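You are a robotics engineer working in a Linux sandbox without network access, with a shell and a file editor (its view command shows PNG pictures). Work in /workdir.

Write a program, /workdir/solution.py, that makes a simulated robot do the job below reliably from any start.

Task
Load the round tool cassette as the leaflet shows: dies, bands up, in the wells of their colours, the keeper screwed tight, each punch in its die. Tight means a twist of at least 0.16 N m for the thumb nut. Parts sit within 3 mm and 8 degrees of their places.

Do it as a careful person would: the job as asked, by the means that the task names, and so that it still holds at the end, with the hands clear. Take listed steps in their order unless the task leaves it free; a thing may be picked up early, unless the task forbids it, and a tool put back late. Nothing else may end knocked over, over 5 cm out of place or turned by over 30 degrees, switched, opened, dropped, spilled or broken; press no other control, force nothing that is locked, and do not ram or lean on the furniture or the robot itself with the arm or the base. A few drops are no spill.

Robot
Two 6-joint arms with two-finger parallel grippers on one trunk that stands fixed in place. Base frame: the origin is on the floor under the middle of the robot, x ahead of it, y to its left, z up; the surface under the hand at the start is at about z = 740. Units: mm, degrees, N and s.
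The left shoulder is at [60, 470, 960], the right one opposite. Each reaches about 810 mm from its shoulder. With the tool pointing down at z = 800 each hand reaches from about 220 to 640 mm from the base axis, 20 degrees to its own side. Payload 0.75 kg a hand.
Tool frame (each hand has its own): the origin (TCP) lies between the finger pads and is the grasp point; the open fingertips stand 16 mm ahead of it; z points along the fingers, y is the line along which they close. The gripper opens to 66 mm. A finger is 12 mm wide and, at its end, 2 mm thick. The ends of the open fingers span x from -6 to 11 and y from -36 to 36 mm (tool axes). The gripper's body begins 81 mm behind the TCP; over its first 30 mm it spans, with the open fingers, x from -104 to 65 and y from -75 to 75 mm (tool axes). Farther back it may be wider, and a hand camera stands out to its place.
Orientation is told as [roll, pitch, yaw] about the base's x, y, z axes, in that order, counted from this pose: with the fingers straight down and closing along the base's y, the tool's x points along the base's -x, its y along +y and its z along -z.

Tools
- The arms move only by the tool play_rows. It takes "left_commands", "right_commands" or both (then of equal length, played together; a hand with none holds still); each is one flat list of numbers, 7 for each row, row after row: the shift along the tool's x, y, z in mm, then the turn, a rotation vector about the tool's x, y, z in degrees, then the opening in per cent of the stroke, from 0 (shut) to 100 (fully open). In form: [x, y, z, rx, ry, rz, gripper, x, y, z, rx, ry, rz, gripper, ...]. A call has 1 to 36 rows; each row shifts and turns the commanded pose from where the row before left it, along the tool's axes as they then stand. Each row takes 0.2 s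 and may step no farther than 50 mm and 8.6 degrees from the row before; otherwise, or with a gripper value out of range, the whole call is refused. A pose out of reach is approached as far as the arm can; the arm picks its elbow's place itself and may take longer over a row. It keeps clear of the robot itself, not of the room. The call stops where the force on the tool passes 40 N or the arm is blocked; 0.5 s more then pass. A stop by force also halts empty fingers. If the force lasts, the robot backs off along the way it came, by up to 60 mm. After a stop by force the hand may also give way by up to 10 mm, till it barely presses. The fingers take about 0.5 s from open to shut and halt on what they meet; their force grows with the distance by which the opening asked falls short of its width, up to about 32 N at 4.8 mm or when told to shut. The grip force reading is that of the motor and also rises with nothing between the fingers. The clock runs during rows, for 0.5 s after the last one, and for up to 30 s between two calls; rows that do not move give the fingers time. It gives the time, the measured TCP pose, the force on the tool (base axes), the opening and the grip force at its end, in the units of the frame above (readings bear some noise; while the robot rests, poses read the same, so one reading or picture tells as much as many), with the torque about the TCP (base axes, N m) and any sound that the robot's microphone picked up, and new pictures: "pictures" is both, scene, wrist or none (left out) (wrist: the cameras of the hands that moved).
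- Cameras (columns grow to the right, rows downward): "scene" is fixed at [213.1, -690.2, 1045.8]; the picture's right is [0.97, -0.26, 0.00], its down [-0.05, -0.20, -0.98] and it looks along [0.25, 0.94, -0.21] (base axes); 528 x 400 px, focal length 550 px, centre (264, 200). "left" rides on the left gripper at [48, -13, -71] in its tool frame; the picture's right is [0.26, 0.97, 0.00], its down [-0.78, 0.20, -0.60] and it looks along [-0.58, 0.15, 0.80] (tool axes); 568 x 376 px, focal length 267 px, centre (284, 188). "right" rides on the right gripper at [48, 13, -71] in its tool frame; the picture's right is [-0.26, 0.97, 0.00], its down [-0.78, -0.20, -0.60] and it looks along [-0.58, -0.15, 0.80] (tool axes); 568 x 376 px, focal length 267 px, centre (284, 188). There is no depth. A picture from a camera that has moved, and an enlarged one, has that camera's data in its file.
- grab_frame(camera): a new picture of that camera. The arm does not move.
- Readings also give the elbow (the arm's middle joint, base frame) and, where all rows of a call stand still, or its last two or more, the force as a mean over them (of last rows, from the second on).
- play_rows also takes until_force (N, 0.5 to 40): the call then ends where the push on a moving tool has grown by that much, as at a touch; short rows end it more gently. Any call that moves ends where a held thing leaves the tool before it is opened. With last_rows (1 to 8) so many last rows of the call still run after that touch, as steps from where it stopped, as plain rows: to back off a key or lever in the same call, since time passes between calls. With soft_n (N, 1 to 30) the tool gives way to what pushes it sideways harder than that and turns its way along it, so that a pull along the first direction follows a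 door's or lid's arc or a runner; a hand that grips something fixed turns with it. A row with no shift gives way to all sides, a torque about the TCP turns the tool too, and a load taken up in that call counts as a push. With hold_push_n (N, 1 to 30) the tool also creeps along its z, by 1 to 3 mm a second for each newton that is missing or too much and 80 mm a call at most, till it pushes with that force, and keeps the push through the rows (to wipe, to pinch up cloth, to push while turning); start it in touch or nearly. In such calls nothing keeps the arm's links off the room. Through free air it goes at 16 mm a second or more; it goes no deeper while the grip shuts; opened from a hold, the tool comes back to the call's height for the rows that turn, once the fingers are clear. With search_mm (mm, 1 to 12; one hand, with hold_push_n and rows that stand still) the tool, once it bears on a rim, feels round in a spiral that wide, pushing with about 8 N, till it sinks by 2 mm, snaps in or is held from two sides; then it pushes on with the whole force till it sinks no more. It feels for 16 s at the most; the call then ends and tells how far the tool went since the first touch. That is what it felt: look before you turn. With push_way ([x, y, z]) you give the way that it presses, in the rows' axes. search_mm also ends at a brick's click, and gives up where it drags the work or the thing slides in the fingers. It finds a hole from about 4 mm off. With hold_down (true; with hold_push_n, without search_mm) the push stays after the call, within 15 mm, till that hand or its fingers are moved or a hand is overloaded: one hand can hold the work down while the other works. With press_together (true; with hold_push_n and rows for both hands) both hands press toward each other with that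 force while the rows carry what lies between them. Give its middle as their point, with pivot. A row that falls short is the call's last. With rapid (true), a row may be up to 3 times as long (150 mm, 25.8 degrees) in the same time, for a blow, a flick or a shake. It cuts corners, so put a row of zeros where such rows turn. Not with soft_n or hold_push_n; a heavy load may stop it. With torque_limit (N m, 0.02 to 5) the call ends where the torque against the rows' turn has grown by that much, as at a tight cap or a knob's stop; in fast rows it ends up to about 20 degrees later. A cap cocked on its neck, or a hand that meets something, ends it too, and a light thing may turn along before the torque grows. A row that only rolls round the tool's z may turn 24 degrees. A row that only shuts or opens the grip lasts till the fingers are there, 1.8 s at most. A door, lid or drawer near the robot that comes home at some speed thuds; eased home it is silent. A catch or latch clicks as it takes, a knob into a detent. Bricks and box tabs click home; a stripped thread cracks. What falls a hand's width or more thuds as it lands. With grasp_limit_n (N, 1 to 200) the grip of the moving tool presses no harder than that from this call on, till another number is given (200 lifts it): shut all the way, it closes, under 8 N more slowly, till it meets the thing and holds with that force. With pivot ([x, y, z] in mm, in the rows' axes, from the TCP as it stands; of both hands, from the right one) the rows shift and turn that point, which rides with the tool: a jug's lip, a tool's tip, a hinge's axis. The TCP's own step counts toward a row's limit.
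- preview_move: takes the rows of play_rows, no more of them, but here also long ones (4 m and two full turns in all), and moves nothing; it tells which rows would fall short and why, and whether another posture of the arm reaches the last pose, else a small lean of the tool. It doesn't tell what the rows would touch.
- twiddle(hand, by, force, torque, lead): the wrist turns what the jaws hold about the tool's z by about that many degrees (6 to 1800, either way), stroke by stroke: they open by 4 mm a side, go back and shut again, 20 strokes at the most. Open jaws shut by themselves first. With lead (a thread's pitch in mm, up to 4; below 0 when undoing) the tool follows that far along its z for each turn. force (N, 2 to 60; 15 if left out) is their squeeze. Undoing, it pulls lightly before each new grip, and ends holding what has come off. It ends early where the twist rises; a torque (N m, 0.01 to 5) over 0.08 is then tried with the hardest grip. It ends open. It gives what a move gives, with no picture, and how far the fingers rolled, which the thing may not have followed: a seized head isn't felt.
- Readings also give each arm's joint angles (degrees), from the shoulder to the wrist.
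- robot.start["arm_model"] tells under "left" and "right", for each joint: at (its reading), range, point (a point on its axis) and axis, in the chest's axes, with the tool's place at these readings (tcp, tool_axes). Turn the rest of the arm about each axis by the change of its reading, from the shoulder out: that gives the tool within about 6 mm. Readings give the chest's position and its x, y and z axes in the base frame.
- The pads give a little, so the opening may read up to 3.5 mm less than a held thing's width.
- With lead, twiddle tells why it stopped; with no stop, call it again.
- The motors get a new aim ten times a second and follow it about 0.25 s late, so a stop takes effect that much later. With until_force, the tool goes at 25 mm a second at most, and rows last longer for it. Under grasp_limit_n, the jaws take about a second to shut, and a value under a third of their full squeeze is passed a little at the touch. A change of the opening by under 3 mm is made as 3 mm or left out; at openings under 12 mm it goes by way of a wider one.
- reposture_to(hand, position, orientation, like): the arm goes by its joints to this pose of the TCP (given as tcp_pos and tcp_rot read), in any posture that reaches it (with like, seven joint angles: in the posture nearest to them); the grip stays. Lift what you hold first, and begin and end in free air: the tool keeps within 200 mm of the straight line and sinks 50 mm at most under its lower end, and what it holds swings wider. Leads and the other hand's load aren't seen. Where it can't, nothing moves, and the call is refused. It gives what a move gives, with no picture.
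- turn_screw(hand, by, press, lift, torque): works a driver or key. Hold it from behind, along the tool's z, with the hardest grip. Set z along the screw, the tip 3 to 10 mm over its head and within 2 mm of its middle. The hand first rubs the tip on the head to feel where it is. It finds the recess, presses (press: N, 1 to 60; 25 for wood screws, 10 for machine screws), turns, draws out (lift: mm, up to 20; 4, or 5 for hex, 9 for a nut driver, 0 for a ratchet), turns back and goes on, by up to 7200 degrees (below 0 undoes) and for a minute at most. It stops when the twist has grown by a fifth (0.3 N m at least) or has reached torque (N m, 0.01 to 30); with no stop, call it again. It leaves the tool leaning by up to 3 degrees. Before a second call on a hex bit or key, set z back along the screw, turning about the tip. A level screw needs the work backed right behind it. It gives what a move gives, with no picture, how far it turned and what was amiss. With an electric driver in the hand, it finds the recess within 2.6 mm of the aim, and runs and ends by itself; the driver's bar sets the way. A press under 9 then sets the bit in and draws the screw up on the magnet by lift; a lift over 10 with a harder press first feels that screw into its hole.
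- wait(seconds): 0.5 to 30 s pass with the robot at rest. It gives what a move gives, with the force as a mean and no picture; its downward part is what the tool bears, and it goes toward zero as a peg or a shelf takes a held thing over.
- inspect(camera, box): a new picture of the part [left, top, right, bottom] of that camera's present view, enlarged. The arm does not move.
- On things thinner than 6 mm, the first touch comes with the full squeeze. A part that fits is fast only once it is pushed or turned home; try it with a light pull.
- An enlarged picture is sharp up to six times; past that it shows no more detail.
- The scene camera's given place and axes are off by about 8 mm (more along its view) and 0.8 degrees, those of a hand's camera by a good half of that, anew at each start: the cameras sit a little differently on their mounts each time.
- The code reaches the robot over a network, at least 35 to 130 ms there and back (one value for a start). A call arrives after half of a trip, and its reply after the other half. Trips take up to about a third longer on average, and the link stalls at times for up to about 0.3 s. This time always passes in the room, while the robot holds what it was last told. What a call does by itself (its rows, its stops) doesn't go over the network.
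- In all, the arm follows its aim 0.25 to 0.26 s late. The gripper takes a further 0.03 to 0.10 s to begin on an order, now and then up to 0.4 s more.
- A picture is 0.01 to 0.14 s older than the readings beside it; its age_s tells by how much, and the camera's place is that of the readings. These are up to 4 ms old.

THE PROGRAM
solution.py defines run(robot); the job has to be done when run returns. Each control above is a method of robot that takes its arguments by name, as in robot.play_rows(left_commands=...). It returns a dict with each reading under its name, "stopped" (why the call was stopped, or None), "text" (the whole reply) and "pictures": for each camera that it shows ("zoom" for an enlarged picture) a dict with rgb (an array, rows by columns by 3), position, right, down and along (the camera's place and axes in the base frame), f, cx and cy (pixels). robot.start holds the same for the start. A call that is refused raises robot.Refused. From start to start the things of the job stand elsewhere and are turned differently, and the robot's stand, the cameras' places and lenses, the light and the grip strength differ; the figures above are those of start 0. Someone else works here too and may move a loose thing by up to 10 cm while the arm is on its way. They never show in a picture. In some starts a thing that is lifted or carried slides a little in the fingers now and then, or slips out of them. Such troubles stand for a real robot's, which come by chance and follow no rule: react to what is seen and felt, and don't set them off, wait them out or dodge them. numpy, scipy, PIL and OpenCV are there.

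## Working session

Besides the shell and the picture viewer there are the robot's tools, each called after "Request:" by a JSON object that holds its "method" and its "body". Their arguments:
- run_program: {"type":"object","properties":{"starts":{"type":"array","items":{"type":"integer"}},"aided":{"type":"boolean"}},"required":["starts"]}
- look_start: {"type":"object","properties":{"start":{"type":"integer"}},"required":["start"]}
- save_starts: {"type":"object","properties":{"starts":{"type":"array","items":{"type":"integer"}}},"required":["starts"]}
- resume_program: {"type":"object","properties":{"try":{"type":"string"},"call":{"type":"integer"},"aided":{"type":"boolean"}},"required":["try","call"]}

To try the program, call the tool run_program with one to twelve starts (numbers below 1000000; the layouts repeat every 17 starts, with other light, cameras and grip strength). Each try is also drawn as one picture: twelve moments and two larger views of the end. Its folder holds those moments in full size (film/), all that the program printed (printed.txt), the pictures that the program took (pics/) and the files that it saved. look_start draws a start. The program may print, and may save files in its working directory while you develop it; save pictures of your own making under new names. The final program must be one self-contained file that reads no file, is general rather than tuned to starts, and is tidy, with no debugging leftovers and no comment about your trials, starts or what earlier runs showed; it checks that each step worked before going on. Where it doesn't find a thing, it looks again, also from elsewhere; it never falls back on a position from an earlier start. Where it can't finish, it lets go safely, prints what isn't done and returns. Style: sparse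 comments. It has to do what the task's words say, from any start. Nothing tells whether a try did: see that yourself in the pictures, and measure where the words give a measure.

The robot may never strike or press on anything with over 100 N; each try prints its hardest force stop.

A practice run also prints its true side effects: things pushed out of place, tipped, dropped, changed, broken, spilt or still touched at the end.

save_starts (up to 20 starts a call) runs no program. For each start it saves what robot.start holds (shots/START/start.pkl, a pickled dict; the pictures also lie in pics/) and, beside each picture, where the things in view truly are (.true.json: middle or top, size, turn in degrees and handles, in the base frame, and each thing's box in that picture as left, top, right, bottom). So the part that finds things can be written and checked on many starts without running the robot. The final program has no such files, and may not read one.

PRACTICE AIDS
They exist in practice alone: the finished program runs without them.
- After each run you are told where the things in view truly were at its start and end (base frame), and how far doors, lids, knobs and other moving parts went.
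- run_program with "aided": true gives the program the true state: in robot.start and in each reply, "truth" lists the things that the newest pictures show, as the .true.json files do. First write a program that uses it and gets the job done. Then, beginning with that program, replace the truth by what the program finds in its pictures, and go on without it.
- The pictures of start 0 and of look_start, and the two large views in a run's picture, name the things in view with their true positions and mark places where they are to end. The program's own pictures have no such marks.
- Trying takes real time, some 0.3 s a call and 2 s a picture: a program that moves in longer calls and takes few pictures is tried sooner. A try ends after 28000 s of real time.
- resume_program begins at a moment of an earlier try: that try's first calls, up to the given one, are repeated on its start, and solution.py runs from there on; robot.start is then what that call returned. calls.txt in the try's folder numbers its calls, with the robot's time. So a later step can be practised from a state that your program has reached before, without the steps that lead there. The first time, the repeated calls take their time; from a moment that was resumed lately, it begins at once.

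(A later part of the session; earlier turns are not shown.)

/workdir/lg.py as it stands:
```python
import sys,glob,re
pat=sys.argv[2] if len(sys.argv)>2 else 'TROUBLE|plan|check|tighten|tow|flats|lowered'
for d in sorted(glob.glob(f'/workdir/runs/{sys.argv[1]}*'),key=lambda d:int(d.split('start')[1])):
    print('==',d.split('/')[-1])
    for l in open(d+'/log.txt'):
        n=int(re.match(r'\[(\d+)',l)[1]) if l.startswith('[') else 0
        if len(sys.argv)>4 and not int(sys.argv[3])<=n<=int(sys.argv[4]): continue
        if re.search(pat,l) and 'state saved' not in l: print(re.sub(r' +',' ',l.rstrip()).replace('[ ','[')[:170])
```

```bash
cd /workdir; python3 lg.py 033_start203 'TROUBLE|TRUTH (blue) punch|plan|rummage|judge|confirm|check|held' 300 520 | cut -c1-160 | head -70
```

```text
== 033_start203
[303 471s] TROUBLE right hand: stopped in row 6 (right hand): the held thing left the tool; the commanded pose is now the measured one
[305 476s] TRUTH blue punch [689.0, -102.0, 749.0] -176.0 90 | believed lost 0 [0. 0. 31.] 0
[308 478s] confirm blue punch [(0.61, 90), (0.61, 90)] [684.12 -75.88 740. 276. ]
[308 478s] TRUTH blue punch [689.0, -102.0, 749.0] -176.0 90 | believed loose 90 [687.52 -106.93 749. ] -87
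[308 478s] TROUBLE no hand can bring the blue punch to its place
[309 483s] TRUTH blue punch [689.0, -102.0, 749.0] -176.0 90 | believed loose 90 [687.52 -106.93 749. ] -87
[309 483s] TROUBLE no hand can bring the blue punch to its place
[310 488s] TRUTH blue punch [689.0, -102.0, 749.0] -176.0 90 | believed lost 90 [0. 0. 31.] 0
[321 499s] rummage blue punch 0.64 [685.59 -76.27 750.44 88.09 11.57 -8.8 ] 2.0 True
[322 499s] rummage blue punch 0.45 [762.85 -23.02 750.38 25.43 -43.69 2.38] 7.9 False
[325 504s] rummage blue punch 0.63 [685.23 -76.71 750.29 89.55 2.32 1.76] 1.4 True
[326 504s] rummage blue punch 0.57 [698.59 -50.4 821.89 -77.33 92.46 1.55] 43.2 False
[329 510s] rummage blue punch 0.62 [685.49 -76.62 750.52 88.85 12.24 -8.4 ] 1.9 True
[330 510s] rummage blue punch 0.53 [729.5 -50.57 772.77 18.88 -50.26 -1.81] 30.2 False
[333 516s] rummage blue punch 0.63 [685.68 -76.31 749.76 89.1 -6.8 10.38] 1.2 True
[337 524s] rummage blue punch 0.52 [336.48 152.59 770.95 -14.27 -25.08 -1.03] 29.5 True
[337 524s] judge blue punch [11.87 15.94 15.13 -35.37 1.12 -122.24] False
[337 524s] TRUTH blue punch [689.0, -102.0, 749.0] -176.0 90 | believed askew 90 [323.54 160.11 798.1 ] 150
[337 524s] plan blue punch left cost 1.2 lean 19 yaw -30 open 40.0 rest None
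[340 529s] check blue punch 0.39 [1.35 17.47 11.14 12.27 -0.24 -0.01]
[340 529s] TROUBLE the blue punch is not seen where it was left
[341 532s] TRUTH blue punch [689.0, -102.0, 749.0] -176.0 90 | believed lost 90 [0. 0. 31.] 0
[352 546s] rummage blue punch 0.74 [346.6 157.32 797. 76.46 132.58 0.65] -1.3 True
[355 550s] rummage blue punch 0.75 [346.19 154.05 804.12 -78.88 143.9 -17.34] 3.8 True
[358 555s] rummage blue punch 0.72 [346.97 158.98 806.05 80.05 136.32 -5.42] 6.4 True
[361 559s] rummage blue punch 0.67 [340.34 164.31 795.15 64.29 125.5 -4.81] 2.5 True
[364 564s] rummage blue punch 0.54 [326.17 173.05 807. 78.85 132.23 -8.54] 8.6 True
[364 564s] judge blue punch [34.51 12.8 51.17 168.93 -8.84 -38.71] False
[364 564s] TRUTH blue punch [689.0, -102.0, 749.0] -176.0 90 | believed askew 90 [336.08 163.35 779.27] -44
[364 564s] plan blue punch left cost 49.5 lean -28 yaw -81 open 29.0 rest (array([270., -15., 749.]), 90)
[367 574s] check blue punch 0.44 [12.29 -1.19 8.24 9.09 -10.93 -3.36]
[367 574s] judge blue punch [20.33 8.78 49.29 23.83 -163.01 13.87] False
[367 574s] plan blue punch left cost 61.5 lean -48 yaw 5 open 26.0 rest (array([270., -15., 749.]), 90)
[370 584s] check blue punch 0.76 [25.09 2.32 -0.89 -6.24 -21.31 0.78]
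[370 584s] judge blue punch [1.12 -5.12 57.71 -60.51 167.67 10.85] False
[370 584s] plan blue punch left cost 46.0 lean 62 yaw -126 open 29.0 rest (array([270., -15., 749.]), 90)
[373 594s] check blue punch 0.41 [-0.77 4.49 1.68 23.72 4.52 0.79]
[373 594s] judge blue punch [-1.09 -0.82 56.57 -56.92 163.36 -25.67] False
[376 598s] check blue punch 0.27 [-1.04 2.53 5.35 1.94 3.59 0.2 ]
[376 598s] TROUBLE the blue punch is not seen where it was left
[378 603s] TRUTH blue punch [689.0, -102.0, 749.0] -176.0 90 | believed lost 90 [0. 0. 31.] 0
[389 618s] rummage blue punch 0.48 [349.49 157.08 795.5 -84.52 145.32 5.07] -6.0 True
[392 622s] rummage blue punch 0.75 [348.31 155.25 813.78 82.94 143.38 0.74] 12.5 True
[395 628s] rummage blue punch 0.73 [349.11 159.65 809.78 82.47 140.77 -10.6 ] 9.0 True
[398 632s] rummage blue punch 0.59 [338.1 174.16 812.49 132.34 77.63 4.76] 14.3 True
[401 635s] rummage blue punch 0.56 [335.56 164.67 811.86 1.87 148.73 -8.7 ] 15.3 True
[409 649s] confirm blue punch [(0.58, 90), (0.59, 90)] [691.65 -77.08 740. 264. ]
[410 649s] confirm blue punch [(0.2, 0)] [700.87 -50.65 740. 0. ]
[418 660s] rummage blue punch 0.49 [339.16 173.7 803.14 105.99 98.41 3.62] 8.3 True
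[433 683s] rummage blue punch 0.73 [338.94 142.05 807.97 -87.28 119.21 -7.35] 11.7 True
[441 696s] confirm blue punch [(0.53, 90), (0.37, 90)] [680.85 -75.57 740. 276. ]
[457 720s] rummage blue punch 0.77 [348.19 158.29 801. 79.48 137.49 -1.68] 1.0 True
[460 725s] rummage blue punch 0.68 [347.2 154.5 817.74 83.32 145.49 4.86] 16.3 True
[463 730s] rummage blue punch 0.76 [348.34 159.8 813.43 82.23 140.58 -8.52] 12.7 True
[466 733s] rummage blue punch 0.53 [338.18 174.78 813.95 133.26 77.81 3.62] 15.4 True
[466 733s] judge blue punch [29.43 2.15 58.15 138.28 -86. -30.99] False
[466 733s] TRUTH blue punch [689.0, -102.0, 749.0] -176.0 90 | believed askew 90 [346.14 163.9 786.04] -54
[466 733s] plan blue punch left cost 40.3 lean -25 yaw -36 open 29.0 rest (array([270., -15., 749.]), 90)
[469 742s] check blue punch 0.73 [19.37 -3.08 13.11 -2.55 -12.66 0.73]
[469 742s] judge blue punch [6.38 -1.7 54.77 0.8 -166.82 -3.09] False
[469 742s] plan blue punch left cost 72.4 lean 53 yaw -175 open 26.0 rest (array([270., -15., 749.]), 90)
[470 751s] TROUBLE left hand: out of reach
[471 752s] TRUTH blue punch [689.0, -102.0, 749.0] -176.0 90 | believed lost 90 [0. 0. 31.] 0
[482 769s] rummage blue punch 0.57 [349.18 154.96 812.1 87.23 152.53 7.26] 10.5 True
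[485 773s] rummage blue punch 0.76 [348.46 155.57 813.93 82.91 143.39 0.8 ] 12.7 True
[488 778s] rummage blue punch 0.75 [349.28 159.88 811.37 82.23 140.72 -9.45] 10.6 True
[491 782s] rummage blue punch 0.5 [326.54 183.08 805.92 62.64 124.66 -1.51] 14.0 True
[494 786s] rummage blue punch 0.5 [328.49 172.03 816.08 80.91 136.63 -7.42] 16.2 True
[502 799s] confirm blue punch [(0.57, 90), (0.57, 90)] [691.45 -77.06 740. 264. ]
```

View /workdir/runs/033_start203/film.png

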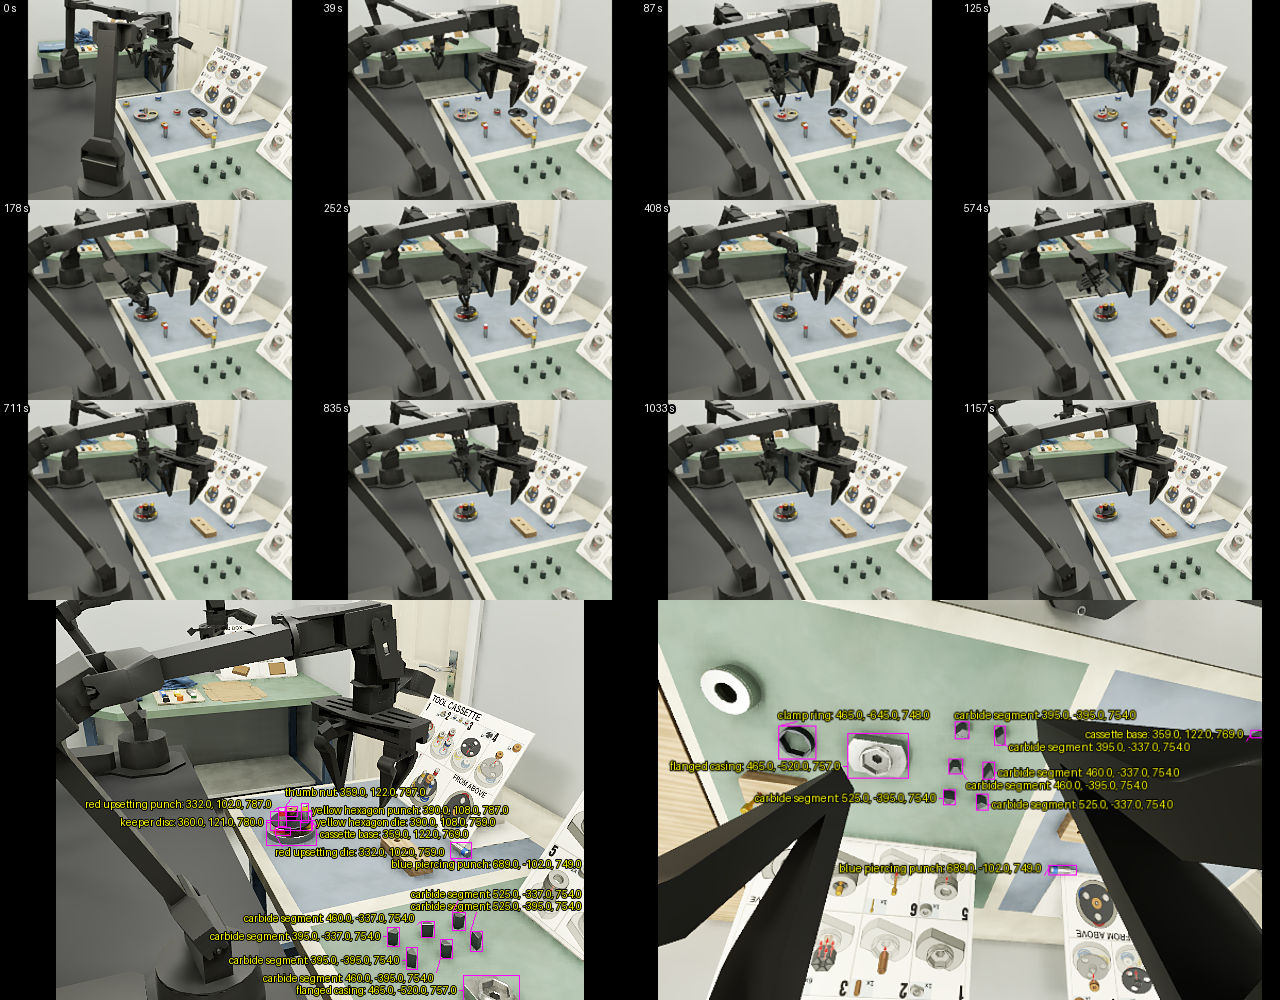

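```bash
cd /workdir && ls && wc -l src/* && cat build.sh && cat final.py && ls runs | tail -20
```

```text
build.sh
dev.py
ed.py
exp.py
exp1.py
exp2.py
exp3.py
final.py
fits.py
lg.py
mont.py
pics
plot.py
replay.py
runs
shots
solution.py
src
start0
sv.py
t1.py
t10.py
t11.py
t12.py
t13.py
t14.py
t15.py
t16.py
t17.py
t18.py
t19.py
t2.py
t20.py
t21.py
t22.py
t23.py
t24.py
t25.py
t26.py
t27.py
t28.py
t3.py
t30.py
t31.py
t32.py
t33.py
t34.py
t35.py
t36.py
t37.py
t38.py
t39.py
t4.py
t5.py
t6.py
t7.py
t8.py
t9.py
tmp
   90 src/a_geom.py
  289 src/b_arm.py
  313 src/c_vision.py
  132 src/d_parts.py
  116 src/e_world.py
  200 src/f_bench.py
  191 src/g_find.py
  161 src/g_plan.py
  407 src/h_job.py
   54 src/rec.py
 1953 total
#!/bin/sh
cd /workdir; cat src/a_geom.py src/b_arm.py src/c_vision.py src/d_parts.py src/e_world.py src/f_bench.py $(ls src/[g-q]_*.py 2>/dev/null) src/rec.py ${1:-exp.py} > solution.py; python3 -m py_compile solution.py; rm -rf __pycache__
import re, glob
names = ['a_geom', 'b_arm', 'c_vision', 'd_parts', 'e_world', 'f_bench', 'g_find', 'g_plan', 'h_job']
text = '\n\n\n'.join(open(f'src/{n}.py').read().strip('\n') for n in names)
text = ''.join(l for l in (text + '\n').splitlines(True) if not re.match(r'\s*(log|dump|tell|save_state)\(', l))
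text += '''

def run(robot):
    job = Job(robot)
    job.attempt(job.begin)
    job.load()
    job.finish()
'''
compile(text, 'solution.py', 'exec')
open('solution.py', 'w').write(text)
print(len(text.splitlines()), 'lines; longest', max(map(len, text.splitlines())))
032_start113
032_start114
032_start115
032_start116
032_start122
032_start124
032_start132
032_start133
033_start200
033_start201
033_start202
033_start203
033_start204
033_start205
033_start206
033_start207
033_start208
033_start209
033_start210
033_start211
```

```bash
cd /workdir && cat src/h_job.py
```

```text
# ---------------------------------------------------------------- the job

# twists as the wrist reads them: the most for a free nut, the least for a tight one, and one that is plenty
FREE, TIGHT, PLENTY = 0.13, 0.16, 0.31
# where the nut's foot is held for a stroke of the wrist
STROKE_GRIP = np.array([0.5, 0.0, 16.0])


class Job(Bench):
    """Loads the cassette, one part after the other."""

    def __init__(self, robot):
        super().__init__(robot)
        self.planner, self.finder = Planner(self), Finder(self)
        self.felt, self.tight = 0.0, False

    def undone(self):
        return [part for part in self.loading if part.state != 'seated' or (part is self.nut and not self.tight)]

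    def lookout(self, arm, T, target, rise):
        """A pose over T from which the hand's camera has the target well in view."""
        T = above(T, rise)
        back = max(apply(inv(T), target)[0] - 5, 0) / max(math.hypot(T[0, 0], T[1, 0]), 0.5)
        T = shifted(T, min(back, 70) * unit(T[:3, 0] * (1, 1, 0)))
        inward = unit((arm.chain.shoulder - T[:3, 3]) * (1, 1, 0))
        return next((U for U in (shifted(T, k * inward) for k in range(0, 60, 10)) if arm.reaches(U)), T)

    def see(self, arm, part, slack=5.0):
        """Look at the part, or at the base that it sits in; it is lost if it isn't there."""
        if part.state == 'askew':
            if norm((part.middle - self.base.middle)[:2]) < self.base.radius:
                self.observe(arm, self.base, 15.0)
            return self.check(arm.look(part.middle, part.size + 18), part)
        part = self.base if part.state == 'seated' else part
        view = self.observe(arm, part, slack) or self.observe(arm, part, 25.0)
        if not view:
            part.lose(part.middle)
            raise Blocked(f'the {part.name} is not where it was')
        return view

    def approach(self, arm, part, T, opening):
        """Go and look at the part from over the grip T. False if it stands so far off that T won't do."""
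        arm.opening, before = opening, self.where(part)
        self.travel(arm, self.lookout(arm, T, apply(before, part.height / 2 * EZ), 85))
        self.see(arm, part)
        moved = untwist(inv(before) @ self.where(part))
        return norm(moved[:3]) < 8 and norm(moved[3:6 if part.period else 5]) < 8

    def shut(self, arm, part):
        opening = arm.opening
        arm.fingers(0.0)
        if abs(arm.gap + 0.7 - part.width) > 3.0:
            arm.fingers(opening)
            raise Blocked(f'the fingers did not close on the {part.name}')

    def grip(self, arm, part, axes, height):
        """Come down and shut the fingers on the part, this far along its axis."""
        first, at = self.where(part), height * EZ

        def goal():
            place = self.where(part)
            R = swing(first[:3, 2], place[:3, 2]) @ axes
            return pose(R, apply(place, at) - R @ part.pad)

        top = max(block[6] for block in part.blocks(first))
        arm.line(above(goal(), top - apply(first, at)[2] + 18))
        self.see(arm, part, 3.0)
        arm.line(goal(), 12)
        log('at grip', apply(goal(), PAD) - apply(arm.tool(), PAD))
        arm.settle(goal(), PAD, 1.0 if part is self.nut else 1.5, 3)
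        self.shut(arm, part)
        grasp = inv(arm.tool()) @ self.where(part)
        square = swing(grasp[:3, 2], unit(grasp[:3, 2] * (1, 0, 1))) @ grasp[:3, :3]
        arm.load, arm.grasp = part, pose(square, apply(grasp, at) * (1, 0, 1) - square @ at)

    def rise(self, arm, straight, to):
        arm.corner(shifted(arm.tool(), straight * EZ), to, 13)

    def pick(self, part):
        """Take the part. Gives the hand, and where to rest the part if it can't go straight to its seat."""
        for _ in range(3):
            self.wall = max([LEAFLET] + [apply(p.T, p.skin())[:, 0].max() + 5 for p in (self.base, part)])
            arm, T, opening, rest = self.planner.pick(part)
            axis, height = part.T[:3, 2], apply(inv(part.T) @ T, part.pad)[2]
            if self.approach(arm, part, T, opening) or self.placed(part):
                break
        if self.placed(part):
            return arm, None
        self.planner.missed.append((arm, T))
        self.grip(arm, part, swing(axis, part.T[:3, 2]) @ T[:3, :3], height)
        self.planner.missed.clear()
        sunk = 0 if part.state == 'loose' else part.mouth_z - part.seat_z + 5
        part.state = 'held'
        self.rise(arm, sunk + 15, above(arm.tool(), sunk + 45))
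        self.weigh_up(arm)
        return arm, rest

    def slipping(self, arm):
        """Whether the held part has slid so far that the pads barely have it."""
        pad = apply(inv(arm.grasp), arm.load.pad)
        return pad[2] > arm.load.height + 0.5 or norm(pad[:2]) > 6

    def release(self, arm, spare):
        arm.relax()
        part, arm.load = arm.load, None
        place = arm.tool() @ arm.grasp
        arm.fingers(part.width + spare)
        return place

    def withdraw(self, arm, part, target):
        self.rise(arm, part.height - part.hold + 14, self.lookout(arm, arm.tool(), target, 55))

    def set_down(self, arm, rests):
        """Stand or lay the held part on the table, in the first of these ways that will do."""
        part = arm.load
        for rest in rests + self.planner.anyhow(arm):
            places = [rest @ pose(rot(EZ * a)) for a in range(0, 360, 10)]
            n = self.planner.put(arm, shifted(places, 3 * EZ))
            if n is not None:
                break
        else:
            raise Blocked(f'there is no way to set the {part.name} down')
        goal = lambda: places[n] @ inv(arm.grasp)
        self.travel(arm, above(goal(), 45))
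        self.weigh_up(arm)
        arm.line(shifted(goal(), 8 * EZ), 12)
        arm.line(shifted(goal(), -4 * EZ), 4, learn=False)
        log('down', untwist(inv(places[n]) @ arm.tool() @ arm.grasp))
        place, pitch = self.release(arm, 16), pitch_of(rest)
        part.put(place[:3, 3], bearing(place[:3, 2 if pitch == 90 else 0]), pitch, 5.0, 4.0)
        self.withdraw(arm, part, part.middle)
        self.see(arm, part)

    def turns(self, part):
        """The turns about its axis at which the part fits its seat."""
        if part is self.punches['yellow']:
            return self.dies['yellow'].turn + np.arange(0, 360, 60)
        return np.arange(0, 360, part.period or 10)

    def hover(self, arm, T):
        """Come down to T, again if the held part's foot ends up to one side."""
        foot = arm.grasp[:3, 3]
        for again in range(4):
            if again:
                arm.line(shifted(T, 14 * EZ), 14, rest=0)
            arm.line(T, 8)
            miss = apply(T, foot) - apply(arm.tool(), foot)
            log('hover', miss, rotvec(T[:3, :3] @ arm.tool()[:3, :3].T))
            if norm(miss[:2]) < 0.7 + 0.15 * again and abs(miss[2]) < 2.5:
                break

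    def lower(self, arm, seat, height, slack):
        """Lower the held part to `height` over its seat, stirring it where it catches. True if it got there."""
        part = arm.load
        goal = lambda aside=0, turn=0: shifted(seat @ pose(rot(EZ * turn)) @ inv(arm.grasp), aside + height * EZ)
        left = lambda: apply(inv(seat) @ arm.tool(), arm.grasp[:3, 3])
        arm.line(goal(), 4.5, learn=False)
        for radius in (1.2, 2.4, None):
            log('lowered', height, left(), arm.reply[arm.side + '_force'])
            if left()[2] < height + slack or radius is None:
                return left()[2] < height + slack
            turn = 2.5 * radius * (part is self.keeper or part is self.punches['yellow'])
            ring = [goal(radius * heading(a), turn * math.sin(math.radians(1.5 * a))) for a in range(0, 720, 45)]
            arm.follow([arm.joints(T) for T in ring + [goal()]], learn=False)

    def look_past(self, arm, T):
        """The held keeper hides the base, so see the base from one side of the pose T."""
        for side in (1, -1):
            aside = shifted(T, side * 95 * unit(T[:3, 1] * (1, 1, 0)))
            if arm.reaches(aside):
                self.travel(arm, aside)
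                if self.observe(arm, self.base):
                    return
        self.base.lose(self.base.middle)
        raise Blocked('the base is not where it was')

    def insert(self, arm):
        """Bring the held part into its seat. False if it does not go in as it is held."""
        part = arm.load
        depth, clear = part.mouth_z - part.seat_z, self.summit() - part.seat_z
        seat = lambda turn=None: self.base.T @ self.seat(part, turn)
        goal = lambda height: shifted(seat() @ inv(arm.grasp), height * EZ)
        best_of = lambda turns: self.planner.put(arm, [shifted(seat(turn), (part.drop + 1.5) * EZ) for turn in turns])
        for again in range(4):
            if part is self.punches['yellow']:
                self.find_flats(arm)
            turns, before = self.turns(part), self.base.T
            n = best_of(turns)
            if n is None or self.slipping(arm):
                return False
            part.turn = turns[n]
            over = self.lookout(arm, goal(0), apply(seat(), depth * EZ), clear + 22)
            if part is self.keeper:
                self.look_past(arm, over)
                self.travel(arm, goal(clear + 14))
            else:
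                self.travel(arm, over)
                self.see(arm, self.base)
            self.weigh_up(arm)
            if norm((self.base.T - before)[:3, 3]) > 15 or best_of([part.turn]) is None or self.slipping(arm):
                continue
            if part is not self.keeper:
                arm.corner(goal(clear + 15), goal(depth + 15))
                self.observe(arm, self.base)
                self.weigh_up(arm)
            self.hover(arm, goal(depth + 3))
            if part is self.nut:
                down = self.lower(arm, seat(), depth - 7, 9.0)
                if down and norm((arm.tool() @ arm.grasp - seat())[:2, 3]) < 1.8 + 0.4 * again:
                    return True
            elif self.lower(arm, seat(), depth - 8, 4.5) and self.lower(arm, seat(), part.drop - 5, 10 - part.drop / 2):
                return True
            arm.line(shifted(arm.tool(), (clear + 10) * EZ), 13)
            self.weigh_up(arm)
        return False

    def let_go(self, arm):
        """Leave the held part in its seat, and see how it sits."""
        part = arm.load
        self.release(arm, 9)
        part.state, part.pitch = 'seated', 0
        self.withdraw(arm, part, apply(self.where(part), part.height / 2 * EZ))
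        self.check(self.see(arm, self.base), part)

    def tighten(self, arm):
        """Turn on in small steps till the twist is plenty or the pads slip in the hardest grip. Gives the twist."""
        twists = []
        while len(twists) < 9 and arm.gap > self.nut.width - 2:
            arm.roll(arm.chain.inverse(arm.aim)[5] + 2.5)
            twists.append(arm.twist())
            if sum(twists[-3:]) / 3 >= PLENTY:
                log('tighten', np.array(twists), 'plenty', arm.q[5], arm.gap, arm.reply[arm.side + '_finger_force'])
                return sum(twists[-3:]) / 3
        log('tighten', np.array(twists), sum(twists[-6:]) / 6, arm.q[5], arm.gap, arm.reply[arm.side + '_finger_force'])
        return sum(twists[-6:]) / 6

    def stroke(self, arm):
        """Turn the nut as far as the wrist goes, slowly when it is nearly down. Gives the twist if it is tight."""
        near = self.nut.askew[2, 3] - self.base.T[2, 3] < self.nut.seat_z + 1.8
        step = 4.6 if near else 9.2
        while arm.q[5] < 145 and arm.gap > self.nut.width - 2:
            free = arm.roll(min(arm.chain.inverse(arm.aim)[5] + 34.9 * step, 160), step, torque_limit=0.11)
            log('stroke', near, round(arm.q[5]), free, round(arm.twist(), 2), untwist(inv(self.nut.askew) @ arm.tool() @ arm.grasp)[:3], arm.gap)
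            if arm.q[5] < 148 and (not free or (near and arm.twist() > TIGHT)):
                felt = self.tighten(arm)
                if felt >= TIGHT:
                    return felt
        return 0.0

    def regrip(self, arm):
        """Roll back with open fingers and take the nut anew, in line with the wrist."""
        nut = self.nut
        arm.relax()
        arm.fingers(nut.width + 14)
        arm.roll(-160)
        if not self.weigh_up(arm):
            raise Blocked('the nut is not seen on the stud')
        nut.askew = arm.tool() @ arm.grasp
        axes = swing(arm.tool()[:3, 2], -EZ) @ arm.tool()[:3, :3]
        miss = arm.grasp[:3, 3] - STROKE_GRIP
        log('regrip', miss, untwist(inv(self.base.T @ self.seat(nut)) @ nut.askew), rotvec(axes @ arm.tool()[:3, :3].T))
        if norm(miss[:2]) > 1.3 or abs(miss[2]) > 2.5:
            self.hover(arm, pose(axes, nut.askew[:3, 3] - axes @ STROKE_GRIP))
        self.shut(arm, nut)
        arm.grasp = inv(arm.tool()) @ nut.askew
        if nut.askew[2, 3] - self.base.T[2, 3] > STUD_TOP - 2.7:
            arm.line(shifted(arm.tool(), -5 * EZ), 4.5, learn=False)

    def screw(self, arm):
        """Run the held nut down with strokes of the wrist. If the pads slip in tightening, do that twice."""
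        nut, fresh = self.nut, self.nut.state == 'held'
        nut.state, nut.askew = 'askew', arm.tool() @ arm.grasp
        self.felt = 0.0 if fresh else self.felt
        self.belief.loosen(self.base.name, [4, 4, 0, 6])
        for n in range(14):
            snug = self.felt >= TIGHT
            self.felt = self.tighten(arm) if snug else self.stroke(arm)
            if fresh and not n and norm((arm.tool() @ arm.grasp - nut.askew)[:2, 3]) > 5.5:
                arm.roll(-160)
                nut.state = 'held'
                raise Blocked('the nut has slid off the stud')
            self.tight = self.felt >= (FREE if snug else PLENTY)
            if self.tight:
                print(f'The wrist reads a twist of {self.felt:.2f} N m at the nut.')
                break
            self.regrip(arm)
        self.let_go(arm)

    def placed(self, part):
        """Whether the part is in its seat or, if it is the nut, on its stud."""
        if part is not self.nut or part.state != 'askew':
            return part.state == 'seated'
        off = untwist(inv(self.base.T @ self.seat(part)) @ part.askew)
        return norm(off[:2]) < 4.5 and off[2] < 9.0 and norm(off[3:5]) < 15

    def hold(self, part, slant):
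        """Grip a part that sits on the base."""
        arm, T = self.planner.hold(part, slant)
        if not self.approach(arm, part, T, part.width + 12):
            raise Blocked(f'the {part.name} has moved')
        self.grip(arm, part, T[:3, :3], part.hold)
        return arm

    def tow(self, shift):
        """Draw the base over the mat by the keeper's hub."""
        arm = self.hold(self.keeper, 50)
        start = arm.tool()
        for _ in range(4):
            left = shift - (arm.tool() - start)[:3, 3] * (1, 1, 0)
            log('tow', shift, left, arm.tool()[:3, 3] - start[:3, 3], arm.reply[arm.side + '_force'])
            if norm(left) < 4:
                break
            arm.send([shifted(arm.aim, left * k) for k in np.linspace(0.1, 1, 10)])
        moved = (arm.tool() - start)[:3, 3]
        self.belief.x[self.belief.slots[self.base.name][:2]] += moved[:2]
        self.belief.loosen(self.base.name, [3, 3, 0, 5])
        self.let_go(arm)

    def advance(self, part):
        """Bring the part one step nearer to its place."""
        arm = next((arm for arm in self.arms if arm.load), None)
        if arm and arm.load is part and self.insert(arm):
            (self.screw if part is self.nut else self.let_go)(arm)
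        elif arm:
            self.set_down(arm, self.planner.places(arm.load))
        elif part is self.nut and self.planner.berth() is not None:
            self.tow(self.planner.berth())
        elif self.placed(part):
            self.screw(self.hold(part, 0))
        else:
            arm, rest = self.pick(part)
            if rest is not None:
                self.set_down(arm, [rest] + self.planner.places(part))

    def recover(self):
        """After a mishap: see what the hands still hold, and bring them clear."""
        reply = self.robot.wait(seconds=1.0)
        for arm in self.arms:
            arm.note(reply)
            self.belief.loosen(arm.side, 0.1 * arm.ERRORS)
            part = arm.load
            if part and part.state != 'held':
                self.release(arm, 9)
            elif part and arm.gap < part.width - 6:
                arm.load = None
                part.lose(apply(arm.tool(), arm.grasp[:3, 3]))
            if arm.tool()[2, 3] < TABLE + 130:
                self.rise(arm, 35, self.lookout(arm, arm.tool(), arm.tool()[:3, 3], 70))
            if arm.load:
                self.weigh_up(arm)

    def attempt(self, step, *args):
        """Do a step; if it fails, say why and get clear. True if it went through."""
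        for _ in range(3):
            try:
                step(*args)
                return step != self.recover
            except (Blocked, self.robot.Refused) as trouble:
                print(trouble)
                log('TROUBLE', trouble)
                step, args = self.recover, ()
        return False

    def begin(self):
        for arm in self.arms:
            self.find_camera(arm, arm.own(View(self.robot.start['pictures'][arm.side], arm.gains)))
            arm.fingers(24)
            self.find_camera(arm, arm.look(apply(arm.tool(), 3 * EX), 36))
        self.finder.survey(self.parts)
        tell(self, *self.parts); save_state(self)

    def search(self, part):
        """Look for the part and the base. If that fails, another part may have been taken for it: look for all anew."""
        self.finder.survey([self.base, part])
        part.doubted = False
        if 'lost' in (part.state, self.base.state):
            others = [other for other in self.loading if other.state == 'loose']
            for other in others:
                other.lose(None)
            self.finder.survey([self.base, part, *others])

    def load(self):
        """Work on the first part that is not in its place, till all are or one has had too many tries."""
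        tries, failures = dict.fromkeys(self.loading, 0), 0
        while self.undone() and tries[self.undone()[0]] < 20:
            part = self.undone()[0]
            tries[part] += 1
            if 'lost' in (part.state, self.base.state):
                self.attempt(self.search, part)
                tries[part] += 7 * ('lost' in (part.state, self.base.state))
            else:
                failures = 0 if self.attempt(self.advance, part) else failures + 1
            if failures >= 3 and part.state in ('loose', 'askew'):
                part.lose(part.middle)
                part.doubted, failures = True, 0
            tell(self, part, self.base); save_state(self)

    def finish(self):
        for arm in self.arms:
            for _ in range(3):
                if arm.load:
                    self.attempt(self.set_down, arm, self.planner.places(arm.load))
        for arm in self.arms:
            self.attempt(self.park, arm)
        left = [part.name + ' (not found)' * (part.state == 'lost') for part in self.undone()]
        print('Not done: ' + ', '.join(left) if left else 'The cassette is loaded.')
```

```bash
cd /workdir && cat src/g_plan.py src/g_find.py
```

```text
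# ---------------------------------------------------------------- choosing grips

# a grip is told by its slant against the part's axis and its yaw about that axis
SLANTS, YAWS = np.arange(-180, 180, 5), np.arange(-180, 180, 10)
GRIP_AXES = np.array([[hand_axes(yaw, slant) for yaw in YAWS] for slant in SLANTS])
# ways to take a part: the opening to spare, how much higher to grip, how far the fingers may graze, the penalty
TAKES = [(22, 0.0, 0.0, 0.0), (11, 0.0, 0.0, 1.0), (11, 3.5, 0.0, 4.0), (8, 3.5, 4.0, 30.0)]
UPRIGHT_REACH = 578.0


class Planner:
    """Finds the hand and grip that bring a part to its seat, by way of the table if need be."""

    def __init__(self, bench):
        self.bench, self.known, self.missed = bench, {}, []

    def strain(self, arm, poses, gap, blocks, rise):
        """How awkward it is to come down to each pose; infinite where it can't be done."""
        flat = poses.reshape(-1, 4, 4)
        cost = np.full(len(flat), np.inf)
        ok = (flat[:, 2, 2] < -0.45) & (flat[:, 2, 0] < 0.8) & (np.abs(flat[:, 2, 1]) < 0.3)
        ok[ok] = arm.reaches(flat[ok]) & arm.reaches(above(flat[ok], rise))
        if ok.any():
            T, skin = flat[ok], hand_skin(gap)
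            lever = np.linalg.norm((skin - PAD)[:, ::2], axis=1) + 5
            way = np.array([T, shifted(T, 18 * EZ), above(T, 25), above(T, rise)])
            room = (clearance(way, skin, blocks, self.bench.wall) / lever).min(axis=(0, 2))
            q, lean = arm.joints(T), np.degrees(np.arcsin(np.clip(-T[:, 2, 0], -1, 1)))
            terms = [lean / 28, np.minimum(lean, 0) / 25, T[:, 2, 1] / 0.1, np.maximum(48 - q[:, 2], 0) / 14, q[:, 3] / 55,
                     np.maximum(32 - q[:, 4], 0) / 10, q[:, 5] / 130, np.maximum(0.2 - room, 0) / 0.09]
            cost[ok] = np.where(room > 0.05, np.square(terms).sum(0), np.inf)
        return cost.reshape(poses.shape[:-2])

    def grips(self, part, T, height):
        """The tool's pose for each grip on the part at T, taken at this height along its axis."""
        poses = np.zeros(GRIP_AXES.shape[:2] + (4, 4))
        poses[..., :3, :3], poses[..., 3, 3] = GRIP_AXES, 1
        poses[..., :3, 3] = height * EZ - GRIP_AXES @ part.pad
        return T @ poses

    def seating(self, arm, part, height):
        """The strain of seating the part, for each grip."""
        bench = self.bench
        T = shifted(bench.base.T @ bench.seat(part, 0.0), part.drop * EZ)
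        cost = 1.5 * self.strain(arm, self.grips(part, T, height), part.width + 9, bench.blocks(part), 60)
        if part is bench.nut:
            cost[SLANTS != 0] = np.inf
        if part.period:
            cost = np.maximum(cost, np.maximum(np.roll(cost, 1, 1), np.roll(cost, -1, 1)) - 1)
        cost = np.min([np.roll(cost, k, 1) for k in range(0, 36, int(part.period or 10) // 10)], axis=0)
        return cost.max(1, keepdims=True) if part.kind == 'punch' else cost

    def spots(self, part):
        """Free places on the table that suit both hands, the best first."""
        x, y = np.meshgrid(np.arange(270, 481, 15.0), np.arange(-150, 301, 15.0))
        points = np.c_[x.ravel(), y.ravel(), np.full(x.size, TABLE + 200)]
        blocks = [block[:6] + (2 * TABLE,) for block in self.bench.blocks(part)]
        free = clearance(np.eye(4), points, blocks, 1e4) - part.radius
        far = [np.linalg.norm(points[:, :2] - arm.chain.shoulder[:2], axis=1) for arm in self.bench.arms]
        spots = []
        for weight in (1.0, 0.15, 0.0):
            cost = (np.maximum(far[0] - 530, 0) + weight * np.maximum(far[1] - 530, 0)) / 40 + np.maximum(85 - free, 0) / 15
            cost += np.linalg.norm(points[:, :2] - (340, 30), axis=1) / 400
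            for spot in spots:
                cost[np.linalg.norm(points[:, :2] - spot, axis=1) < 50] = np.inf
            spots.append(points[np.where(free > 22, cost, np.inf).argmin(), :2])
        return spots

    def places(self, part):
        """All poses in which the part could be set down, the upright ones first."""
        spots = self.spots(part)
        ways = [(spot, 0, 0) for spot in spots] + [(spot, 90, yaw) for spot in spots for yaw in range(0, 360, 30)]
        return [pose(rot(EZ * yaw), (*spot, TABLE)) @ part.rest(pitch) for spot, pitch, yaw in ways]

    def anyhow(self, arm):
        """Poses just over the table for the held part as it hangs from an upright hand."""
        poses = []
        for spot in self.spots(arm.load):
            tool = pose(hand_axes(bearing(spot - arm.chain.shoulder[:2]), 0), (*spot, TABLE))
            skin = np.vstack([hand_skin(arm.gap), apply(arm.grasp, arm.load.skin())])
            poses.append(shifted(tool @ arm.grasp, skin[:, 2].max() * EZ))
        return poses

    def resting(self, arm, part, n, height):
        """The least strain of each slant with the part in its n-th place on the table."""
        key = 'resting', arm.side, n, height
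            grips = self.grips(part, self.known['places'][n], height)
            self.known[key] = self.strain(arm, grips, part.width + 16, self.bench.blocks(part), 60).min(1, keepdims=True)

    def onward(self, arm, part, height, hops):
        """For each grip: the least strain still to come, and the number of the place to rest the part in, if any."""
        key = 'onward', arm.side, height, hops
            best = self.seating(arm, part, height) + 0 * YAWS
            choice = np.full(best.shape, -1)
            for n, T in enumerate(self.known['places'] if hops else ()):
                again = part.grip_height(T)
                after = min((self.resting(other, part, n, again) + self.onward(other, part, again, hops - 1)[0]).min()
                            for other in self.bench.arms)
                total = self.resting(arm, part, n, height) + part.relay_cost + after
                best, choice = np.minimum(best, total), np.where(total < best, n, choice)
            self.known[key] = best, choice

    def pick(self, part):
        """The hand, its pose and opening for taking the part, and where to rest it (None: straight to its seat)."""
        place, options = self.bench.where(part), []
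        places = self.places(part)[:15 if pitch_of(place) else 3]
        self.known = {'places': places}
        blocks = self.bench.blocks(part) if part.state == 'askew' else self.bench.blocks()
        for spare, higher, leeway, penalty in TAKES:
            if any(option[0] < penalty for option in options):
                break
            height = part.grip_height(place) + higher * round(place[2, 2])
            grips = self.grips(part, place, height)
            lower = [block[:5] + (block[5] - leeway, block[6] - leeway) for block in blocks]
            for arm in self.bench.arms:
                rest, choice = self.onward(arm, part, height, 2)
                total = self.strain(arm, shifted(grips, leeway / 2 * EZ), part.width + spare, lower, 60) + rest + penalty
                for T in (T for other, T in self.missed if other is arm):
                    total += 15 * np.exp(-np.square((grips - T) / (0.6, 0.6, 0.6, 30)).sum((-2, -1)))
                best = np.unravel_index(total.argmin(), total.shape)
                options.append((total[best], arm, grips[best], part.width + spare, choice[best]))
        total, arm, T, opening, choice = min(options, key=lambda option: option[0])
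        if not np.isfinite(total):
            raise Blocked(f'no hand can bring the {part.name} to its place')
        log('plan', part.name, arm.side, 'cost', round(total, 1), 'lean', round(math.degrees(math.asin(-T[2, 0]))), 'yaw', round(bearing(np.cross(T[:3, 1], EZ))), 'open', opening, 'rest', None if choice < 0 else (places[choice][:3, 3], pitch_of(places[choice])))
        return arm, T, opening, None if choice < 0 else places[choice]

    def hold(self, part, slant):
        """The hand and its pose for a grip, up to this slant, on a part that stays where it sits."""
        grips = self.grips(part, self.bench.base.T @ self.bench.seat(part), part.hold)[np.abs(SLANTS) <= slant]
        costs = [self.strain(arm, grips, part.width + 12, self.bench.blocks(), 60) for arm in self.bench.arms]
        if not np.isfinite(np.min(costs)):
            raise Blocked(f'no hand can hold the {part.name} where it sits')
        side, *best = np.unravel_index(np.argmin(costs), np.shape(costs))
        return self.bench.arms[side], grips[tuple(best)]

    def berth(self):
        """How to shift the base so that a hand can stand upright over it; None if it may stay."""
        bench = self.bench
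        at = bench.base.T[:3, 3]
        far = lambda p: min(norm((p - arm.chain.shoulder)[:2]) for arm in bench.arms)
        if far(at) < UPRIGHT_REACH:
            return None
        blocks = [b[:6] + (2 * TABLE,) for b in bench.blocks(bench.base, *bench.dies.values(), bench.keeper)]
        gaps = lambda d: clearance(np.eye(4), at + 99 * EZ + np.linspace(0, 1, 9)[:, None] * d, blocks, 1e4) - bench.base.radius
        shifts = [length * heading(a) for length in range(20, 131, 5) for a in range(0, 360, 10)]
        shifts = [d for d in shifts if far(at + d) < UPRIGHT_REACH - 8 and gaps(d).min() > min(gaps(d)[0] - 0.5, 6)]
        if not shifts:
            raise Blocked('there is no room to bring the base nearer')
        return min(shifts, key=lambda d: norm(d) + 0.8 * far(at + d))

    def put(self, arm, places):
        """Of these poses for the held part, the number of the one that strains least; None if none will do."""
        cost = self.strain(arm, np.array(places) @ inv(arm.grasp), arm.load.width + 9, self.bench.blocks(), 45)
        return int(cost.argmin()) if np.isfinite(cost.min()) else None


# ---------------------------------------------------------------- finding the parts

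class Finder:
    """Looks over the table for the parts whose places are not known."""

    # a part's coloured patch: its height, how far off its middle may lie, its least and greatest size
    PATCHES = {'die': (19, 22, 8, 900), 'punch': (52, 14, 8, 600), 'nut': (13, 12, 60, 1400), 'stand': (18, 45, 1500, 2e4)}

    def __init__(self, bench):
        self.bench = bench

    def lost(self):
        return [part for part in self.bench.parts if part.state == 'lost']

    def ways(self, part):
        """The ways in which the part may lie: (yaw, pitch)."""
        if part.kind in ('base', 'stand', 'keeper'):
            return [(yaw, 0) for yaw in range(0, int(part.period), 10)]
        return [(0, 0), (0, 180)] + [(yaw, 90) for yaw in range(0, 360, 12)]

    def cues(self, view, part):
        """Pixels at which the part may show, the point of the part that they would be, and how nearly."""
        if part.kind == 'keeper' or (part.kind == 'base' and self.bench.keeper.state == 'seated'):
            x, y = np.meshgrid(np.arange(200, 700, 50.0), np.arange(-400, 480, 50.0))
            points = np.c_[x.ravel(), y.ravel(), np.full(x.size, TABLE)]
            if part.kind == 'base':
                points = points[np.linalg.norm((points - part.last)[:, :2], axis=1) < 140]
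            uv = view.project(points)
            return [(pixel, np.zeros(3), 30) for pixel in uv[view.inside(uv, -10)]]
        if part.kind == 'base':
            return [(pixel, WELL_RING * heading(angle) + BASE_TOP * EZ, 24)
                    for colour, angle in WELLS.items() for pixel in view.patches(colour, 60, 2500)]
        height, reach, *sizes = self.PATCHES[part.kind]
        pixels = view.patches(part.colour or {'nut': 'brass', 'stand': 'wood'}[part.kind], *sizes)
        clear = self.bench.sight(view, part).open_to(apply(inv(view.T), view.on_level(pixels, TABLE + 12)))
        return [(pixel, height * EZ, reach) for pixel in pixels[clear]]

    def free(self, view, part, at):
        """Whether the part could stand at this place, and near enough to be made out."""
        blocks = [block[:6] + (2 * TABLE,) for p in self.bench.parts if p.state == 'loose' and p is not part
                  for block in p.blocks()]
        return (170 < at[0] < 720 and -450 < at[1] < 520 and norm((at - view.T[:3, 3])[:2]) < 340
                and clearance(np.eye(4), at[None] * (1, 1, 0) + TABLE * EZ, blocks, 1e4)[0] > -1
                and self.credible(view, part, at))

    def credible(self, view, part, at):
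        """False for a drawing on the leaflet, and for a place where the part could not be taken."""
        if part.doubted and norm((at - part.last)[:2]) < 35:
            return False
        base = self.bench.base
        over_base = base.state != 'lost' and norm((at - base.middle)[:2]) < base.radius + 10
        return at[0] < LEAFLET + 10 or over_base or view.on_mat(at, min(part.radius, 50))

    def distinct(self, view, part, C, share):
        """Whether this share of a small part is in view, and its colour shows where it should."""
        if part.radius > 40:
            return True
        edges = Edges(view, part.shape, C, 5)
        if len(edges.X) < share * len(part.shape.outline(inv(C)[:3, 3])[0]):
            return False
        within = edges.uv + 0.9 * view.f / C[2, 3] * edges.normal
        shows = has_colour(view.colours(within), part.colour or 'brass')[edges.tinted]
        log('distinct', part.name, shows.sum(), len(shows))
        return shows.sum() > 0.18 * len(shows) + 2

    def guesses(self, view, part, cue, shape, ways):
        """How well the part matches at the cue in each way: (score, place, yaw, pitch), the best first."""
        (pixel, point, reach), found = cue, []
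        for yaw, pitch in ways:
            T = pose(rot(EZ * yaw), TABLE * EZ) @ part.rest(pitch)
            level = apply(T, point)
            T = shifted(T, view.on_level(pixel, level[2]) - level)
            if self.free(view, part, apply(T, point * EZ)):
                C, score = slide(view, shape, inv(view.T) @ T, reach)
                middle = apply(T, point)
                at = T[:3, 3] + view.on_level(view.pixel(apply(C, point)), middle[2]) - middle
                found.append((score, at, yaw, pitch))
        return sorted(found, key=lambda guess: -guess[0])

    def confirm(self, arm, part, point, reach, at):
        """Take a close picture of a likely place and fit the part in each way that it may lie."""
        bench = self.bench
        view = arm.look(at, part.radius + part.height * (0.9 if part.kind == 'punch' else 0.4) + 10 + norm(point[:2]))
        guesses = self.guesses(view, part, (view.project(at), point, reach), bench.shape_of(part), self.ways(part))
        tried = [g for pitch in (0, 90, 180) for g in [g for g in guesses if g[3] == pitch][:2] if g[0] > 0.6 * guesses[0][0]]
        fits = []
        for _, place, yaw, pitch in tried:
            part.put(place, yaw, pitch, 20.0, 10.0 if pitch == 90 or not part.colour else 60.0)
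            fit = bench.match(view, part, 5.0)
            fits.append((fit[2] - 0.1 * (pitch != 0), fit, bench.belief[part.name], pitch))
        if fits:
            score, fit, place, pitch = max(fits, key=lambda fit: fit[0])
            log('confirm', part.name, [(round(float(f[1][2]), 2), f[3]) for f in fits], place)
            part.put(place, place[3], pitch, 20.0, 15.0)
            if score > 0.5 and self.distinct(view, part, fit[0], 0.72) and bench.accept(view, part, *fit):
                return
            dump(view, bench.shape_of(part), fit[0])
        part.state = 'lost'

    def rummage(self, arm, part, at):
        """Fit a part that has fallen and may lean or lie on something, in any way at all, near this point."""
        bench = self.bench
        view = bench.sight(arm.look(at, part.radius + part.height + 12), part)
        if part is bench.keeper:
            shape, point, step, steepest = keeper_shape(holes=False), 10 * EZ, 12, 40
        else:
            shape, point, step, steepest = part.shape, self.PATCHES[part.kind][0] * EZ, 13 if part.kind == 'punch' else 20, 181
        tilts = [tilt * heading(a) for tilt in range(0, steepest, step)
                 for a in np.linspace(0, 360, 1 + int(360 * math.sin(math.radians(tilt)) / step), endpoint=False)]
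        starts = [pose(rot(tilt), view.on_level(view.project(at), TABLE + level) - rot(tilt) @ point)
                  for tilt in tilts for level in (25, 60)]
        ranked = sorted((slide(view, shape, inv(view.T) @ T, 24) for T in starts), key=lambda fit: -fit[1])
        freedom, fits = np.diag(np.square([8, 8, 8, 10, 10, 5])), []
        for C, _ in ranked[:12]:
            C = refine(view, shape, C, C, freedom, 2.5)[0]
            C = spin(view, part.shape, C, part.period) if part.period else C
            fits.append(refine(view, part.shape, C, C, freedom, 1.0))
        C, _, score = max(fits, key=lambda fit: fit[2])
        lowest = apply(view.T @ C, part.skin())[:, 2].min() - TABLE
        rests = clearance(view.T @ C, part.skin(), bench.blocks(), 1e4).min() < 7
        log('rummage', part.name, round(score, 2), untwist(view.T @ C), round(lowest, 1), rests)
        dump(view, part.shape, C)
        if (score > 0.52 and lowest > -4 and rests and self.distinct(view, part, C, 0.3)
                and self.credible(view, part, apply(view.T @ C, part.height / 2 * EZ))):
            bench.judge(part, view.T @ C)

    def fallen(self, view, part, likely):
        """Points at which a part may show that has gone from its last place."""
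        bench = self.bench
        if part.last is None or part not in bench.loading or bench.base.state == 'lost':
            return []
        if part is bench.keeper:
            pixels = [view.project(bench.base.T[:3, 3] + 45 * EZ), view.project(np.r_[part.last[:2], TABLE + 30]), *likely]
        else:
            known = [p for p in bench.parts if p.state == 'loose' and p is not bench.base]
            pixels = [pixel for pixel in view.patches(part.colour or 'brass', 25, 2500)
                      if all(norm(view.on_level(pixel, p.middle[2]) - p.middle) > p.size for p in known)]
        points = [view.on_level(pixel, TABLE + 40) for pixel in pixels if view.inside(pixel, 25)]
        near = [at for at in points if norm((at - view.T[:3, 3])[:2]) < 240 and at[0] < bench.wall + 40]
        return sorted(near, key=lambda at: norm(at - part.last))[:3]

    def scan(self, view, thorough):
        bench, arm = self.bench, view.arm
        for part in self.lost():
            view = arm.own(view)
            shape, ways = bench.shape_of(part), self.ways(part)
            if part is bench.keeper:
                shape, ways = keeper_shape(holes=False), ways[:1]
            ranked = [(*best[0], cue) for cue in self.cues(view, part)
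                      for best in [self.guesses(view, part, cue, shape, ways)] if best]
            likely = []
            for score, place, yaw, pitch, (_, point, reach) in sorted(ranked, key=lambda guess: -guess[0]):
                at = place + rot(EZ * yaw) @ part.rest(pitch)[:3, :3] @ point
                if score > 0.36 and all(norm(place - other[0]) > 20 for other in likely):
                    likely.append((place, point, reach, view.project(at), at[2]))
            for _, point, reach, pixel, level in likely[:3]:
                if part.state == 'lost':
                    self.confirm(arm, part, point, reach, view.on_level(pixel, level))
            for at in self.fallen(arm.own(view), part, [entry[3] for entry in likely[:3]]):
                if thorough and part.state == 'lost':
                    self.rummage(arm, part, at)

    def viewpoints(self):
        """A hand, poses for it of which the first that it reaches will do, and whether to look for askew parts too."""
        left, right = self.bench.arms
        lasts = [part.last for part in self.lost() if part.last is not None]
        for thorough, last in itertools.product((False, True), lasts):
            arm = min(self.bench.arms, key=lambda a: norm(a.chain.shoulder - last) + 150 * (a.load is not None))
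            outward = bearing(last - arm.chain.shoulder)
            for turn, aside in ((0, 0), (45, 40), (-45, 40), (0, -90)):
                at = np.r_[last[:2], TABLE + 20] + aside * heading(outward + 2 * turn)
                axes = [hand_axes(outward + turn * k, lean) for lean in range(0, 41, 10) for k in (1, 0.4)]
                yield arm, [pose(R, at - R @ (-25, 0, 165)) for R in axes], thorough
        for shift in (0, 110, -110):
            rows = [(250 + abs(shift) / 3, 0), (380 - abs(shift) / 3, 5), (470, 15 + abs(shift) / 10)]
            for arm, y, order in ((left, 220 + shift, rows), (right, -130 - shift, rows[::-1])):
                for x, lean in order:
                    yield arm, [pose(hand_axes(0, lean + more), (x, y, TABLE + 210)) for more in (0, 10, 20, 30)], True

    def survey(self, wanted):
        """Look from one place after another, first where lost parts were last, till the wanted ones are found."""
        for arm, poses, thorough in self.viewpoints():
            if all(part.state != 'lost' for part in wanted):
                return
            T = next((T for T in poses if arm.reaches(T)), None)
            if T is not None:
                arm.opening = arm.opening if arm.load else arm.STROKE
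                self.bench.travel(arm, T)
                self.scan(arm.look(), thorough)
```

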